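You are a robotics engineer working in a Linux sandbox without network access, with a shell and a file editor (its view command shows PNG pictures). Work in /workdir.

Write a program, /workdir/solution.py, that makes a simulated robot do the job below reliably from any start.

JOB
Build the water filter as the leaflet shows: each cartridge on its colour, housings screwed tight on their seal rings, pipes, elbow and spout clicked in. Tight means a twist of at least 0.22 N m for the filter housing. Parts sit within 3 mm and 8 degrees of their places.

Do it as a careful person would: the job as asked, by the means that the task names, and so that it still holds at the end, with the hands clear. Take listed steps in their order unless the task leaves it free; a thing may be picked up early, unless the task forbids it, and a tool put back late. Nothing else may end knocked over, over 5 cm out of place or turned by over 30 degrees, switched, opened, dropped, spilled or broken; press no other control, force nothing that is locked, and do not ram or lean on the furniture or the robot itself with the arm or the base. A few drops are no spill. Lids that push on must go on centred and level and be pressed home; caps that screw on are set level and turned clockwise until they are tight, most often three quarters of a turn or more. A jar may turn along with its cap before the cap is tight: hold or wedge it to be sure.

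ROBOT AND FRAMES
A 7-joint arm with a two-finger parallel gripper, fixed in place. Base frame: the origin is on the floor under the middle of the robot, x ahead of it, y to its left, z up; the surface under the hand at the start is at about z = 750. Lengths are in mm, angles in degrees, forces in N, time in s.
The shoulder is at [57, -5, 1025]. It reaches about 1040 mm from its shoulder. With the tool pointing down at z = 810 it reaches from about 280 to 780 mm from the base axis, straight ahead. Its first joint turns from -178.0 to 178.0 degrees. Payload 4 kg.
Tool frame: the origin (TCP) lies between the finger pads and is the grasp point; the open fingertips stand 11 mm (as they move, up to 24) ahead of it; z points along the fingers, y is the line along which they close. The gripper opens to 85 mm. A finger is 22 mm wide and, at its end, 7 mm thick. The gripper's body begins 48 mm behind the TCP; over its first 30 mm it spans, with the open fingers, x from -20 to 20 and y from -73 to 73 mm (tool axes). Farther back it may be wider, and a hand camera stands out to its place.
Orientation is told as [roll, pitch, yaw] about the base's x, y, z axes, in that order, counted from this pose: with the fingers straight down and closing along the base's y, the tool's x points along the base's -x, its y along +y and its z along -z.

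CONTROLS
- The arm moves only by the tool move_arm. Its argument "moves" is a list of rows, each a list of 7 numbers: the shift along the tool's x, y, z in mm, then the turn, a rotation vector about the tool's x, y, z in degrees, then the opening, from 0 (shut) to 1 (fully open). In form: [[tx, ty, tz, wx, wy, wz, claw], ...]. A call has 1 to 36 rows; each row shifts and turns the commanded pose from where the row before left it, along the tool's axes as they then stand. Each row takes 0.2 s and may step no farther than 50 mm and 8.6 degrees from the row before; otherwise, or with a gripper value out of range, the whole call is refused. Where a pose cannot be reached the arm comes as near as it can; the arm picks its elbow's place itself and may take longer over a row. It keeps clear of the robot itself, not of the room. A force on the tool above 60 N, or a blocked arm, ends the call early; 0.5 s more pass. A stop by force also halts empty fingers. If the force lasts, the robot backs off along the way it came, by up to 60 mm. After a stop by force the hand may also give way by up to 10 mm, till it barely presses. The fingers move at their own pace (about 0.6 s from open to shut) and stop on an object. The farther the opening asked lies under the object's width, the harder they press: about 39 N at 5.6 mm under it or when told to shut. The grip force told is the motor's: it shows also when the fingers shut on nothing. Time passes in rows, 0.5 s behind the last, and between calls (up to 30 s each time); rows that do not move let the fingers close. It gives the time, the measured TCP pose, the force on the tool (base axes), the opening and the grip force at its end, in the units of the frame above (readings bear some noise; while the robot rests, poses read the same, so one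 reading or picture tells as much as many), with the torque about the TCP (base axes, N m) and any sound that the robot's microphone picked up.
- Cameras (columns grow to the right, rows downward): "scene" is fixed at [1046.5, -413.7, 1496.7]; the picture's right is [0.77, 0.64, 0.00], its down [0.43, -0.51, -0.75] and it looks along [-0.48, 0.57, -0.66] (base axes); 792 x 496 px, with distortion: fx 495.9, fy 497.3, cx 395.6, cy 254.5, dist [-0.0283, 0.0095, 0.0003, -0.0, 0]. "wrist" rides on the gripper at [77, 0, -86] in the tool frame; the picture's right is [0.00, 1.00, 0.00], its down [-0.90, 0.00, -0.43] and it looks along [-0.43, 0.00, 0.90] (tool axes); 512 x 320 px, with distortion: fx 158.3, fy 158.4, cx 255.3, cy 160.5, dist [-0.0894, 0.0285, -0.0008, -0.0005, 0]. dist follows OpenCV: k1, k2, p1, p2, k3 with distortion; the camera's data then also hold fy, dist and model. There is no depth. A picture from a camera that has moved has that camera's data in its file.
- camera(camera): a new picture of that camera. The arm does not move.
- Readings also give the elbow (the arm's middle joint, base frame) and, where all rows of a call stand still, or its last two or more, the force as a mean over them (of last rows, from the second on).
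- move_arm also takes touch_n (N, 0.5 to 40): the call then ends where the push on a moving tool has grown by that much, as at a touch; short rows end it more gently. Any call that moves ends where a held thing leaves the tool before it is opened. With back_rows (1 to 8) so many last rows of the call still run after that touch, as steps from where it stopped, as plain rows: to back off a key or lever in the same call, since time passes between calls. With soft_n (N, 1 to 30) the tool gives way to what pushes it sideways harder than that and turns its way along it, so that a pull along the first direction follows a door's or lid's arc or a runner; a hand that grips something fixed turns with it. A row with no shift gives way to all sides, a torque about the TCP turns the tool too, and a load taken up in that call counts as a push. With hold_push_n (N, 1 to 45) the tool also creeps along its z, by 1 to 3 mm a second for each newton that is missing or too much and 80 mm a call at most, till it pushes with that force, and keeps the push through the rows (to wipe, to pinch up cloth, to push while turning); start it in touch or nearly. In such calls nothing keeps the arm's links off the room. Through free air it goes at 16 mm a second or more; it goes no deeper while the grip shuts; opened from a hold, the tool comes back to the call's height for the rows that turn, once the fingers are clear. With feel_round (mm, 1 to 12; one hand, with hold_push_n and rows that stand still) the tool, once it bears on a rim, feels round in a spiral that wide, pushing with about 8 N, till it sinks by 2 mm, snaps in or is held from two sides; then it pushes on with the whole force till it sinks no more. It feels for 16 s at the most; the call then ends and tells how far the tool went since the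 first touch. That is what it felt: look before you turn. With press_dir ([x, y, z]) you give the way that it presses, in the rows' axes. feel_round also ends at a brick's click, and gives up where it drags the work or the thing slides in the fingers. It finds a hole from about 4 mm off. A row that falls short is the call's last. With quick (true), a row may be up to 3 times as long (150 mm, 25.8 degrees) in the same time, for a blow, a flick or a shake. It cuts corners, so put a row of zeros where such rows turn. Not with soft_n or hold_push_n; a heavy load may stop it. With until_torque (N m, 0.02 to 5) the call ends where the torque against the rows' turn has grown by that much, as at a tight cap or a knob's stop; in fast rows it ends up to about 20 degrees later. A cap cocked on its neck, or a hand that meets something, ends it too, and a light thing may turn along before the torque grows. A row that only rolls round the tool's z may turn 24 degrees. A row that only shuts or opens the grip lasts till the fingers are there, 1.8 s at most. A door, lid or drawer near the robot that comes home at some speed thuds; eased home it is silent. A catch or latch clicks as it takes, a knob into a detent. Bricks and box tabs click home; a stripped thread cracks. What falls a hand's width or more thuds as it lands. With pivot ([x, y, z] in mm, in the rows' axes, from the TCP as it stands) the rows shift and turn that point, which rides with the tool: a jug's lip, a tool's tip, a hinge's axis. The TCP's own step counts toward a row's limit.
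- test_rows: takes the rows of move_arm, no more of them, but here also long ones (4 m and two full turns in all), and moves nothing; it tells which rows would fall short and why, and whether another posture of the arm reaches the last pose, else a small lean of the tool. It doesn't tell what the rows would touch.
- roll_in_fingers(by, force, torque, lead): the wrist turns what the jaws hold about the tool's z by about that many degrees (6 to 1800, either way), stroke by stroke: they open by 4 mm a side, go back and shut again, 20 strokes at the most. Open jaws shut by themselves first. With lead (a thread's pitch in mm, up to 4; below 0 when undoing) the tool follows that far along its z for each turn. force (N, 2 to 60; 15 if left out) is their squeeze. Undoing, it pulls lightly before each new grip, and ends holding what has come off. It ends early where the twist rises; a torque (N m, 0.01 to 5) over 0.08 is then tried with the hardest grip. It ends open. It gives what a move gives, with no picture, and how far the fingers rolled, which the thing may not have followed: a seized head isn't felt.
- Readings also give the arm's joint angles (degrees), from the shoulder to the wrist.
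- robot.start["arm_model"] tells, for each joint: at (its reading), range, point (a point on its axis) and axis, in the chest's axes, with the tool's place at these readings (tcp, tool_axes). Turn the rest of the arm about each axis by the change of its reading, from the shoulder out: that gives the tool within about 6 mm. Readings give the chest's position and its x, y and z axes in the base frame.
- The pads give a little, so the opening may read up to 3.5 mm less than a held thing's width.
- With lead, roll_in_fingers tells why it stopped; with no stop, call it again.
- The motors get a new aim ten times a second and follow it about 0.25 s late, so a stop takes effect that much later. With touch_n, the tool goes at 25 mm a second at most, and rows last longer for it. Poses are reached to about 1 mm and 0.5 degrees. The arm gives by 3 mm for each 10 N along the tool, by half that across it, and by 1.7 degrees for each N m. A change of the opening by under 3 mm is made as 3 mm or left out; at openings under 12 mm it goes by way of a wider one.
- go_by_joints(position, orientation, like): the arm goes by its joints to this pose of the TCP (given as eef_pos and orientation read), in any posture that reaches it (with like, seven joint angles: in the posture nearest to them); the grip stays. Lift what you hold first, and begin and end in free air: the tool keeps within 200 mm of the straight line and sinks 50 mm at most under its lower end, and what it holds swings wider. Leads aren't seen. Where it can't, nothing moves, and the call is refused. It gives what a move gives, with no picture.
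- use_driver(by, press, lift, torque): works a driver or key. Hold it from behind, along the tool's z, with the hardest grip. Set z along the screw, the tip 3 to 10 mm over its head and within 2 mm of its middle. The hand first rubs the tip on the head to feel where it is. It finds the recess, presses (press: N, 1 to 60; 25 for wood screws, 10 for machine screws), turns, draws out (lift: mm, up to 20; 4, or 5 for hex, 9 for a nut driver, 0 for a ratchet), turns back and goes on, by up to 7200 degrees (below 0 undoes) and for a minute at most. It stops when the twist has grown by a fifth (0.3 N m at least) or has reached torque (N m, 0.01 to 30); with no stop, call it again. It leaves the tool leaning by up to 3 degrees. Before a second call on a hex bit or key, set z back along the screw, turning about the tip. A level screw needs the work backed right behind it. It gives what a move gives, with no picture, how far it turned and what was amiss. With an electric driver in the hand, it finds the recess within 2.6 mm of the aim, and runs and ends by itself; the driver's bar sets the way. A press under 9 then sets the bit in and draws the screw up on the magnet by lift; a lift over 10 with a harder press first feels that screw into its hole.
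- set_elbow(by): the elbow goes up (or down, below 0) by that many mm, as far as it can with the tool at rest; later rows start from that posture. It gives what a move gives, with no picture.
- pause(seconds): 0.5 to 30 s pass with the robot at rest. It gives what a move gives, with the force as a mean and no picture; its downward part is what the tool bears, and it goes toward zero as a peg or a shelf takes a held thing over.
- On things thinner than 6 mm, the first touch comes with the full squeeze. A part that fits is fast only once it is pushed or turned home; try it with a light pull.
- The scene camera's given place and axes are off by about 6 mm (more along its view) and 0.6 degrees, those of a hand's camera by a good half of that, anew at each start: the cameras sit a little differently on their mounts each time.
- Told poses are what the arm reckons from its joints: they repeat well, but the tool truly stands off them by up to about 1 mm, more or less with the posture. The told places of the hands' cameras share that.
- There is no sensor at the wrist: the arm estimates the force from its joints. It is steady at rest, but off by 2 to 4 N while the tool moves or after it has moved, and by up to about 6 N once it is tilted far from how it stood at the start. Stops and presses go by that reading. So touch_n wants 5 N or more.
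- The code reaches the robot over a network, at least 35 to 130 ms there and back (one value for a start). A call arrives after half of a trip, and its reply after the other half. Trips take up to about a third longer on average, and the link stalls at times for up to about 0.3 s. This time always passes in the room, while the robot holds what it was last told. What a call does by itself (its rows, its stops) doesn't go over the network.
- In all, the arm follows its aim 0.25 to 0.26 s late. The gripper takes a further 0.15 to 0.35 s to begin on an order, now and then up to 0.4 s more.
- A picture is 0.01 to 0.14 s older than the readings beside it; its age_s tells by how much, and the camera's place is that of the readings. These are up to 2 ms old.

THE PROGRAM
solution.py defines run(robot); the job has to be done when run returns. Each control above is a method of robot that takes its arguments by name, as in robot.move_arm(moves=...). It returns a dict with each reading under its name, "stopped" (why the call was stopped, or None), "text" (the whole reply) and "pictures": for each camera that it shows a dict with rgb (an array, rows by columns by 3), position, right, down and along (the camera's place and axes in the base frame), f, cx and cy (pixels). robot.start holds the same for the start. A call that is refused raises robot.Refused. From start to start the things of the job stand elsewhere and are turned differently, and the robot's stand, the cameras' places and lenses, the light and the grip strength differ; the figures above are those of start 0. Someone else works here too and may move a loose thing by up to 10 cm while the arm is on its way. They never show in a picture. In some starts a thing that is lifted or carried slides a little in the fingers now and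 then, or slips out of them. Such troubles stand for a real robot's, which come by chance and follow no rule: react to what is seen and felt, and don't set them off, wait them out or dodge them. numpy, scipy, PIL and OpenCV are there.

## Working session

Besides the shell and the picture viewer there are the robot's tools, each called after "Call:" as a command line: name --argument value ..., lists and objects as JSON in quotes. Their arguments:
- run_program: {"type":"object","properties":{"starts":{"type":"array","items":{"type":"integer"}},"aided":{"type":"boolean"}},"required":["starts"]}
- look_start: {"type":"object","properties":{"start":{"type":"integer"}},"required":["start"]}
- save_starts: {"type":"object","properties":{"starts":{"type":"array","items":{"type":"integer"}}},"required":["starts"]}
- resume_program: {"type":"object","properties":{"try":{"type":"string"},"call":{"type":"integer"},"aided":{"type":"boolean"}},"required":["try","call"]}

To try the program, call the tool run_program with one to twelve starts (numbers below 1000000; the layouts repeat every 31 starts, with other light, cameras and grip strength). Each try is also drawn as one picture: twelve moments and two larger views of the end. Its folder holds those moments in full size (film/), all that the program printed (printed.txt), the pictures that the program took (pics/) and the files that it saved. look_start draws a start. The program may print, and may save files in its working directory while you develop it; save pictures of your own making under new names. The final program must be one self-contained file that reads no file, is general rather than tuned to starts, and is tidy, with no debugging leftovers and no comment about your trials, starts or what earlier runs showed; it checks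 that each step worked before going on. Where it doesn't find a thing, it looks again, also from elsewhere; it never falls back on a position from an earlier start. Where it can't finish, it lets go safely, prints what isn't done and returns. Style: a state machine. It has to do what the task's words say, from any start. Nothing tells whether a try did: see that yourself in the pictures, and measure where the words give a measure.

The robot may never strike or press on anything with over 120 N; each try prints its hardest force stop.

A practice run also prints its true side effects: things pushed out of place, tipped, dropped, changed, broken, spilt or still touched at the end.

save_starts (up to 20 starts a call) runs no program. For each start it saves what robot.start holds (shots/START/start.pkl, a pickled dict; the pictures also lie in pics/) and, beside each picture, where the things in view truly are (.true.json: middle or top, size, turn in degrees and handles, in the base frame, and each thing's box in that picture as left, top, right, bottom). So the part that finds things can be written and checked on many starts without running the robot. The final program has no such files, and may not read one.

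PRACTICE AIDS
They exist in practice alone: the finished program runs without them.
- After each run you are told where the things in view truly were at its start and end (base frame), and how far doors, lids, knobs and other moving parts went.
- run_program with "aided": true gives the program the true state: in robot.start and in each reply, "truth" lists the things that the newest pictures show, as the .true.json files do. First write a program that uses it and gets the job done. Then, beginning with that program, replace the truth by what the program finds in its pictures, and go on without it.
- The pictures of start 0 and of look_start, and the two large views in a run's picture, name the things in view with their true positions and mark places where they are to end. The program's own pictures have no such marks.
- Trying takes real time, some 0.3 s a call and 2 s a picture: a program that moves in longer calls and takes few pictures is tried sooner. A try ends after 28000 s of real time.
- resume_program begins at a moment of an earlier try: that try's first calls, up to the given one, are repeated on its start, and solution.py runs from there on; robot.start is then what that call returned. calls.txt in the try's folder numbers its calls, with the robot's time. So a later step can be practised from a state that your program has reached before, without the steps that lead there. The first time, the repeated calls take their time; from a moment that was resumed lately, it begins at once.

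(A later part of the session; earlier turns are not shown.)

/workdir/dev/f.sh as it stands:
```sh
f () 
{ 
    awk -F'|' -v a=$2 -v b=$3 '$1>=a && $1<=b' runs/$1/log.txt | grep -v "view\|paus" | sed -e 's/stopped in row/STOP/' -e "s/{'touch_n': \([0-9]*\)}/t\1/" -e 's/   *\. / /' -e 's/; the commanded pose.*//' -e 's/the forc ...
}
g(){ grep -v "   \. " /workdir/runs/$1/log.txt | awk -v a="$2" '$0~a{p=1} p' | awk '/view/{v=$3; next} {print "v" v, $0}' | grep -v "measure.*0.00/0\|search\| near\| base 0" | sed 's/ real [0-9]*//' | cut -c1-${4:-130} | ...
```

```bash
cd /workdir; . dev/f.sh; g 026_start187 "LOCATE 3" 60 140
```

```text
v 228|361 LOCATE 3 seal ring
v47 235|372  measure seal ring 1.00/197 moved [0.4 0.1 -0.4] at [554.5 226.9 766.3] up [-0.0, 0.0, 1.0]
v47 235|372 PLAN 3 seal ring
v47 235|372  plan seal ring seat yaw 120 cost 1.8 w6 gc0.0 lean 0>0 r 606>737
v47 235|372 PICK 3 seal ring
v48 241|383  measure seal ring 0.99/329 moved [-0.1 -0.2 0.0] at [554.5 226.8 766.3] up [-0.0, -0.0, 1.0]
v48 246|390 CARRY 3 seal ring
v49 248|391  inhand 0.98/89    [-0.4 0.7 -0.2 1.0 -1.8 -3.4]
v49 251|399 SEAT 3 seal ring
v50 253|400  inhand 0.97/89    [0.1 0.3 -0.2 0.5 -0.8 0.3]
v51 256|403  inhand 0.98/89    [0.1 0.2 -0.2 0.1 -1.1 0.3]
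v51 264|412 CHECK 3 seal ring
v53 270|418  atseat 1.00/151 [0.6 0.5 8.3 5.8 -14.4 -0.0]
v53 270|418 WIPE 3 seal ring
v53 283|436 CHECK 3 seal ring
v55 289|442  atseat 0.98/140 [-0.2 0.4 10.1 10.1 8.8 0.0]
v55 289|442 WIPE 3 seal ring
v55 302|460 CHECK 3 seal ring
v57 308|464  atseat 1.00/144 [1.0 0.5 7.8 6.0 -15.5 -0.0]
v57 308|464 WIPE 3 seal ring
v57 323|485 CHECK 3 seal ring
v59 329|491  atseat 0.99/144 [0.1 -0.0 11.0 13.3 12.4 0.0]
v59 329|491 WIPE 3 seal ring
v59 343|510 CHECK 3 seal ring
v61 349|515  atseat 1.00/152 [0.6 0.3 7.7 15.4 -12.5 -0.0]
v61 349|515 WIPE 3 seal ring
v61 362|533 CHECK 3 seal ring
v63 368|539  atseat 0.99/165 [-0.6 0.3 8.4 2.8 13.3 -0.0]
v63 368|539 WIPE 3 seal ring
v63 381|556 CHECK 3 seal ring
v65 387|560  atseat 0.90/179 [-0.1 0.2 10.4 -7.2 0.6 0.0]
v65 387|560 WIPE 3 seal ring
v65 387|560 PRINT WIPE: the seal ring has been tried too often
v65 387|560 GIVE_UP 3 seal ring
v65 387|560 PRINT Not done: seal ring, seal ring, seal ring, sediment cartridge, carbon cartridge, mineral cartridge, housing, housing, hous
v65 387|560 RECOVER 3 seal ring
```

```bash
cd /workdir; . dev/f.sh; f 026_start187 255 263 110; f 026_start187 271 283 110;  f 026_start187 290 302 110; python3 dev/lv.py 4 026_start187:52:55 026_start187:53:55 026_start187:54:55 026_start187:55:55 026_start187:56:55 026_start187:57:55 026_start187:64:55 026_start187:65:55; grep -c "WIPE" runs/02[2-6]*/log.txt | grep -v ":0" | sed 's/runs.//; s/.log.txt//' | tr '\n' ' '
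```

```text
256  inhand 0.98/89    [0.1 0.2 -0.2 0.1 -1.1 0.3]
256  base 0.94/19 [-0.02, -0.03, 0.02, -0.0, 0.01, -0.04]
257 move 2 t9 p [691.8 258.2 838.8] F [-1.2 0.8 0.6] Mz 0.03 w 6.8   
259 move 3  p [692.2 258.3 835.3] F [-0.6 1.4 0.7] Mz 0.12 w 6.8   
260 move 3  p [692.2 258.5 833.9] F [1.5 -0.2 4.0] Mz 0.04 w 6.8   
261 move 3  p [691.9 258.4 832.4] F [1.5 0.3 5.6] Mz 0.06 w 6.8   
262 move 3  p [692.0 258.4 832.4] F [1.3 0.5 3.2] Mz 0.06 w 6.8   
263 move 1  p [691.9 258.4 831.2] F [0.1 0.3 0.9] Mz 0.08 w 26.8   
271 move 1  p [696.0 183.9 930.2] F [0.7 2.6 -0.2] Mz -0.02 w 0.0   
272 move 4  p [678.2 298.5 925.7] F [0.6 -0.9 -2.3] Mz -0.07 w 0.0   
273 move 3 t15 p [678.4 297.8 885.0] F [-0.6 0.6 2.2] Mz 0.15 w 0.0   
274 move 4 t9 p [683.6 303.4 840.9] F [0.9 1.3 0.4] Mz 0.04 w 0.0   
275 move 1  p [683.5 303.3 841.2] F [1.2 1.1 0.4] Mz 0.05 w 0.0   
277 move 4 t9 p [683.2 304.3 838.1] F [-0.6 -0.5 4.3] Mz -0.07 w 0.0   
278 move 5  p [679.8 306.0 834.5] F [0.4 1.3 0.7] Mz -0.18 w 0.0   
279 move 3  p [679.7 305.9 830.5] F [0.0 0.8 0.2] Mz -0.06 w 0.0   
280 move 3  p [680.0 306.0 827.6] F [0.4 0.8 0.7] Mz 0.11 w 0.0   
281 move 1  p [680.1 306.0 827.8] F [0.4 1.0 0.9] Mz 0.11 w 0.0   
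282 move 1  p [679.5 305.5 842.3] F [0.2 0.5 -0.1] Mz 0.00 w 0.0   
283 move 3  p [674.5 299.6 886.6] F [0.8 1.1 0.5] Mz -0.08 w 0.0   
283 CHECK 3 seal ring real 542
290 move 1  p [696.2 184.8 930.6] F [-0.4 -0.6 -1.4] Mz 0.03 w 0.0   
291 move 4  p [703.7 251.3 925.6] F [0.6 1.0 -0.3] Mz -0.11 w 0.0   
292 move 3 t15 p [704.1 251.4 885.5] F [0.9 1.1 0.9] Mz 0.20 w 0.0   
293 move 4 t9 p [711.7 252.1 841.6] F [1.9 0.2 1.2] Mz -0.01 w 0.0   
294 move 1  p [711.7 252.2 841.9] F [1.9 0.1 1.0] Mz -0.01 w 0.0   
296 move 4 t9 p [712.1 253.7 834.3] F [0.3 -0.3 -0.7] Mz -0.01 w 0.0   
297 move 5  p [711.3 250.3 834.1] F [-1.0 0.8 -1.3] Mz -0.06 w 0.0   
298 move 3  p [711.3 250.1 830.3] F [1.7 1.6 -0.0] Mz 0.03 w 0.0   
299 move 3  p [711.2 250.4 827.1] F [1.0 0.1 0.8] Mz 0.11 w 0.0   
300 move 1  p [711.3 250.4 827.4] F [1.1 0.0 0.7] Mz 0.13 w 0.0   
301 move 1  p [711.3 250.0 842.7] F [0.6 1.0 -1.4] Mz -0.14 w 0.0   
302 move 3  p [703.3 249.5 886.4] F [-0.2 2.2 1.4] Mz -0.18 w 0.0   
302 CHECK 3 seal ring real 563
026_start187:8 026_start196:3 026_start201:1 026_start205:1 026_start206:2 026_start209:1 026_start211:2 026_start213:3 026_start214:2 026_start215:3 
```

View /workdir/dev/z.png

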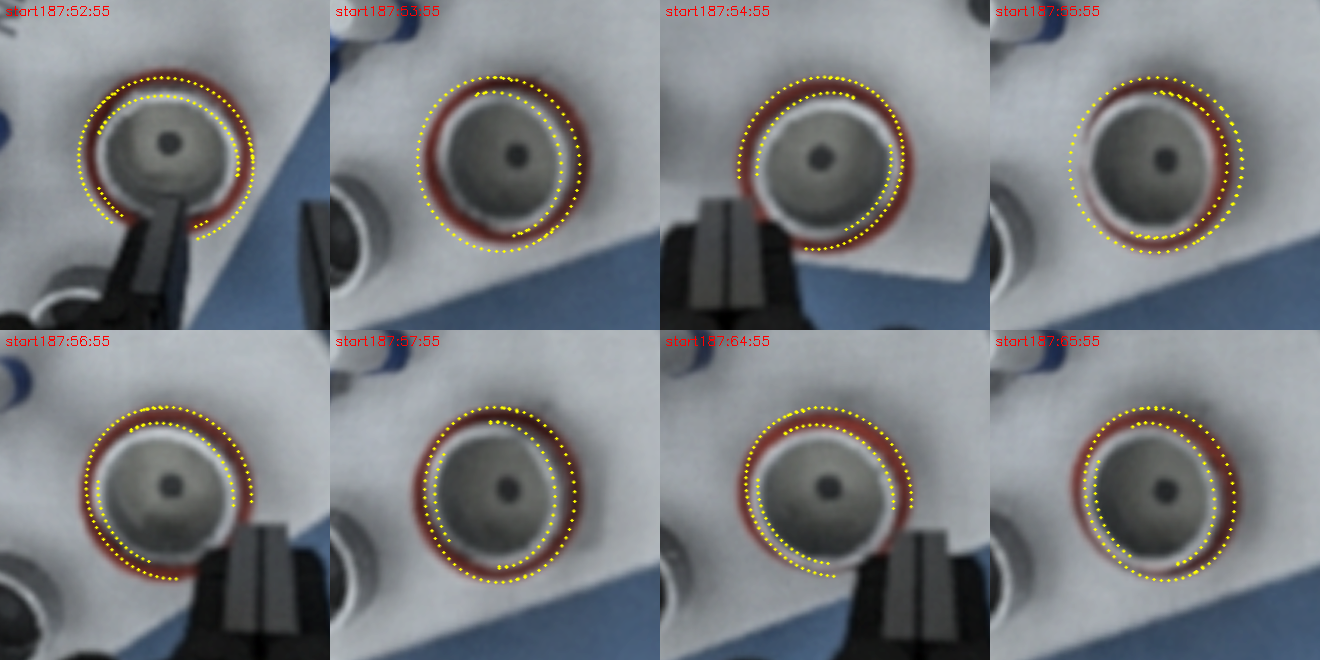

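```bash
cd /workdir; . dev/f.sh; g 026_start213 "LOCATE 4" 32 130 | grep -v "LOCATE\|PLAN\|PICK\|CARRY"; echo; g 026_start206 "LOCATE 2" 22 130 | grep "plan\|measure\|PRINT"; echo; g 026_start214 "LOCATE 12" 60 130 | grep "plan\|measure\|PRINT\|shove"; for r in runs/026*; do echo -n "${r:14} "; grep "atseat\|WIPE" $r/log.txt | grep -B1 -A1 WIPE | grep -v "^--" | sed 's/.*atseat [^[]*\[//; s/.*WIPE.*/W/; s/\]//' | awk '{if($1=="W")printf "W "; else printf "(%s %d) ", $3, sqrt($4*$4+$5*$5)}'; echo; done
```

```text
v59 308|489  measure seal ring 1.00/199 moved [-0.2 0.3 0.0] at [455.4 191.3 766.3] up [-0.0, 0.0, 1.0]
v59 308|489  plan seal ring seat yaw 164 cost 2.2 w6 gc0.0 lean 0>0 r 488>637
v60 314|501  measure seal ring 1.00/325 moved [0.1 -0.4 0.1] at [455.5 191.0 766.3] up [-0.0, 0.0, 1.0]
v61 321|510  inhand 0.99/87    [-0.5 0.3 -0.9 -1.7 2.4 3.1]
v61 324|518 SEAT 4 seal ring
v62 326|519  inhand 0.95/90    [0.1 -0.1 -0.1 -0.1 0.0 -0.2]
v63 329|521  inhand 0.98/91    [0.0 -0.1 -0.1 -0.1 0.4 -0.1]
v63 338|532 CHECK 4 seal ring
v65 344|537  atseat 0.95/184 [-0.6 0.3 12.2 -3.0 -22.0 0.0]
v65 344|537 WIPE 4 seal ring
v65 357|556 CHECK 4 seal ring
v67 363|561  atseat 0.87/185 [-8.4 1.7 13.8 -1.4 -19.7 -0.0]
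v67 363|561 PRINT CHECK: the seal ring is not in its seat
v67 363|561 RECOVER 4 seal ring
v67 364|562 SURVEY 4 seal ring
v79 401|606  atseat 0.90/235 [-8.7 1.9 14.1 -3.4 -19.5 0.0]
v79 401|606 NEXT_STEP 4 seal ring
v81 408|614  measure seal ring 0.91/252 moved [0.0 -0.0 0.2] at [503.4 386.5 807.5] up [-0.0, 0.34, 0.94]
v81 408|614  plan seal ring seat yaw -15 cost 1.5 w6 gc0.0 lean 19>0 r 634>631
v82 414|625  measure seal ring 0.91/373 moved [-0.1 0.1 0.0] at [503.3 386.6 807.6] up [0.01, 0.34, 0.94]
v83 421|634  inhand 0.88/87    [-0.1 1.3 0.9 1.0 -2.4 -0.9]
v83 424|641 SEAT 4 seal ring
v84 426|642  inhand 0.97/87    [0.0 0.2 0.1 0.6 0.8 0.3]
v85 429|645  inhand 0.99/87    [0.0 0.2 0.1 0.7 0.8 0.3]

v34 148|224  measure elbow 0.81/142 moved [0.0 -0.2 0.2] at [300.3 658.9 764.1] up [0.04, 0.87, -0.49]
v34 148|224  plan elbow park cost 14.7 w15 gc1.9 lean 15>15 r 711>633
v35 154|237  measure elbow 0.84/237 moved [0.2 0.2 0.8] at [300.6 659.1 764.9] up [0.03, 0.85, -0.53]
v35 159|245 PRINT PICK: the fingers closed to 0 mm, not on the elbow
v47 199|294  measure elbow 0.91/143 moved [0.0 -0.6 -0.4] at [300.1 661.2 763.6] up [0.02, 0.9, -0.45]
v47 199|294  plan elbow park cost 14.3 w36 gc1.9 lean 15>15 r 728>641
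v48 205|311  measure elbow 0.89/228 moved [-0.2 0.1 -0.1] at [299.9 661.3 763.5] up [0.03, 0.9, -0.44]
v52 234|350  measure elbow 0.94/144 moved [9.9 -0.5 0.0] at [110.4 634.3 757.6] up [0.0, 1.0, 0.0]

v140 860|1247  measure spout 0.85/293 moved [-0.2 0.3 -2.7] at [888.5 210.3 757.7] up [-1.0, -0.01, -0.05]
v140 860|1247  plan spout park cost 24.2 w17 gc8.7 lean 28>28 r 914>626
v141 866|1266  measure spout 0.83/512 moved [-1.0 -0.1 0.5] at [887.6 210.2 758.1] up [-1.0, -0.01, -0.05]
v141 871|1273 PRINT PICK: the fingers closed to 10 mm, not on the spout
v153 911|1316  measure spout 0.92/296 moved [-0.2 -0.8 -0.1] at [884.5 207.8 758.2] up [-1.0, -0.02, -0.05]
v153 911|1316  plan spout park cost 24.8 w16 gc8.3 lean 41>41 r 903>576
v154 917|1337  measure spout 0.84/439 moved [-0.7 0.9 0.3] at [883.8 208.7 758.4] up [-1.0, -0.04, -0.04]
v154 922|1344 PRINT PICK: the fingers closed to 10 mm, not on the spout
v166 962|1392  measure spout 0.92/317 moved [-0.3 -0.5 0.2] at [876.7 204.5 758.4] up [-1.0, -0.03, -0.05]
v166 962|1392  plan spout park cost 22.7 w10 gc5.9 lean 43>43 r 924>632
v167 968|1413  measure spout 0.88/511 moved [0.1 -0.1 -0.3] at [876.9 204.3 758.1] up [-1.0, -0.03, -0.05]
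v171 997|1458  measure spout 0.78/327 moved [-0.6 1.1 0.7] at [149.0 663.1 758.0] up [-1.0, 0.02, -0.04]
v171 997|1458  plan spout seat yaw 89 cost 7.6 w18 gc0.1 lean 47>44 r 716>662
v172 1002|1480  measure spout 0.75/489 moved [0.4 0.3 0.0] at [149.4 663.4 758.0] up [-1.0, 0.0, -0.04]
v184 1080|1601 PRINT The water filter is built.
187 (8.3 15) W (10.1 13) W (7.8 16) W (11.0 18) W (7.7 19) W (8.4 13) W (10.4 7) W W 
196 (10.8 17) W (9.6 11) W (7.0 13) W (1.2 2) 
201 (9.4 11) W (1.5 1) 
204 
205 (11.5 20) W (1.1 4) 
206 (10.2 16) W (1.2 1) (11.7 20) W (1.7 2) 
209 (9.8 12) W (1.3 2) 
211 (10.6 15) W (9.6 10) W (0.9 1) 
213 (10.8 17) W (1.7 2) (12.2 22) W (13.8 19) (12.0 22) W (1.9 3) 
214 (11.0 14) W (10.8 12) W (2.3 5) 
215 (11.3 18) W (7.9 13) W (2.3 5) (11.9 21) W (0.5 4) 
216 
```

```bash
cd /workdir; wc -l src/*.py; ls dev runs | head -100
```

```text
    92 src/a_head.py
   138 src/b_shape.py
    48 src/c_parts.py
   253 src/d_view.py
   101 src/d_w_search.py
    67 src/e_hand.py
   248 src/f_arm.py
   137 src/g_kinds.py
   242 src/h_scene.py
   296 src/i_plan.py
   103 src/j_move.py
   615 src/k_machine.py
  2340 total
dev:
cal18.pkl
cal29.pkl
cam.py
e1.py
e2.py
e3.py
ed.py
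ev.sh
f.sh
geo.pkl
geo2.py
geo3.py
geo4.py
geo5.py
geo_base.py
geo_parts.py
geolib.py
hooks.py
lg.sh
lib.py
lv.py
m0.png
m12.png
m18.png
m24.png
m30.png
m6.png
mk.sh
mont.py
sc1.pkl
sc14.pkl
sc16.pkl
sc20.pkl
sc22.pkl
sc24.pkl
sc26.pkl
sc3.pkl
sc5.pkl
sc6.pkl
scene1.pkl
scene14.pkl
scene16.pkl
scene20.pkl
scene22.pkl
scene24.pkl
scene26.pkl
scene3.pkl
scene5.pkl
scene6.pkl
short.py
show.py
sum.py
survey.py
t.py
t1.py
t10.py
t11.py
t12.py
t13.py
t14.py
t15.py
t16.py
t17.py
t18.py
t19.py
t2.py
t20.py
t21.py
t22.py
t23.py
t3.py
t4.py
t5.py
t6.py
t7.py
t8.py
t9.py
truth.py
tsearch.py
v1.py
v2.py
vf.py
vr.py
x2.py
x4.py
x_head.py
xmini.py
z.png
z1.png

runs:
003_start5
004_start0
005_start18
005_start29
006_start1
006_start14
006_start16
006_start20
```

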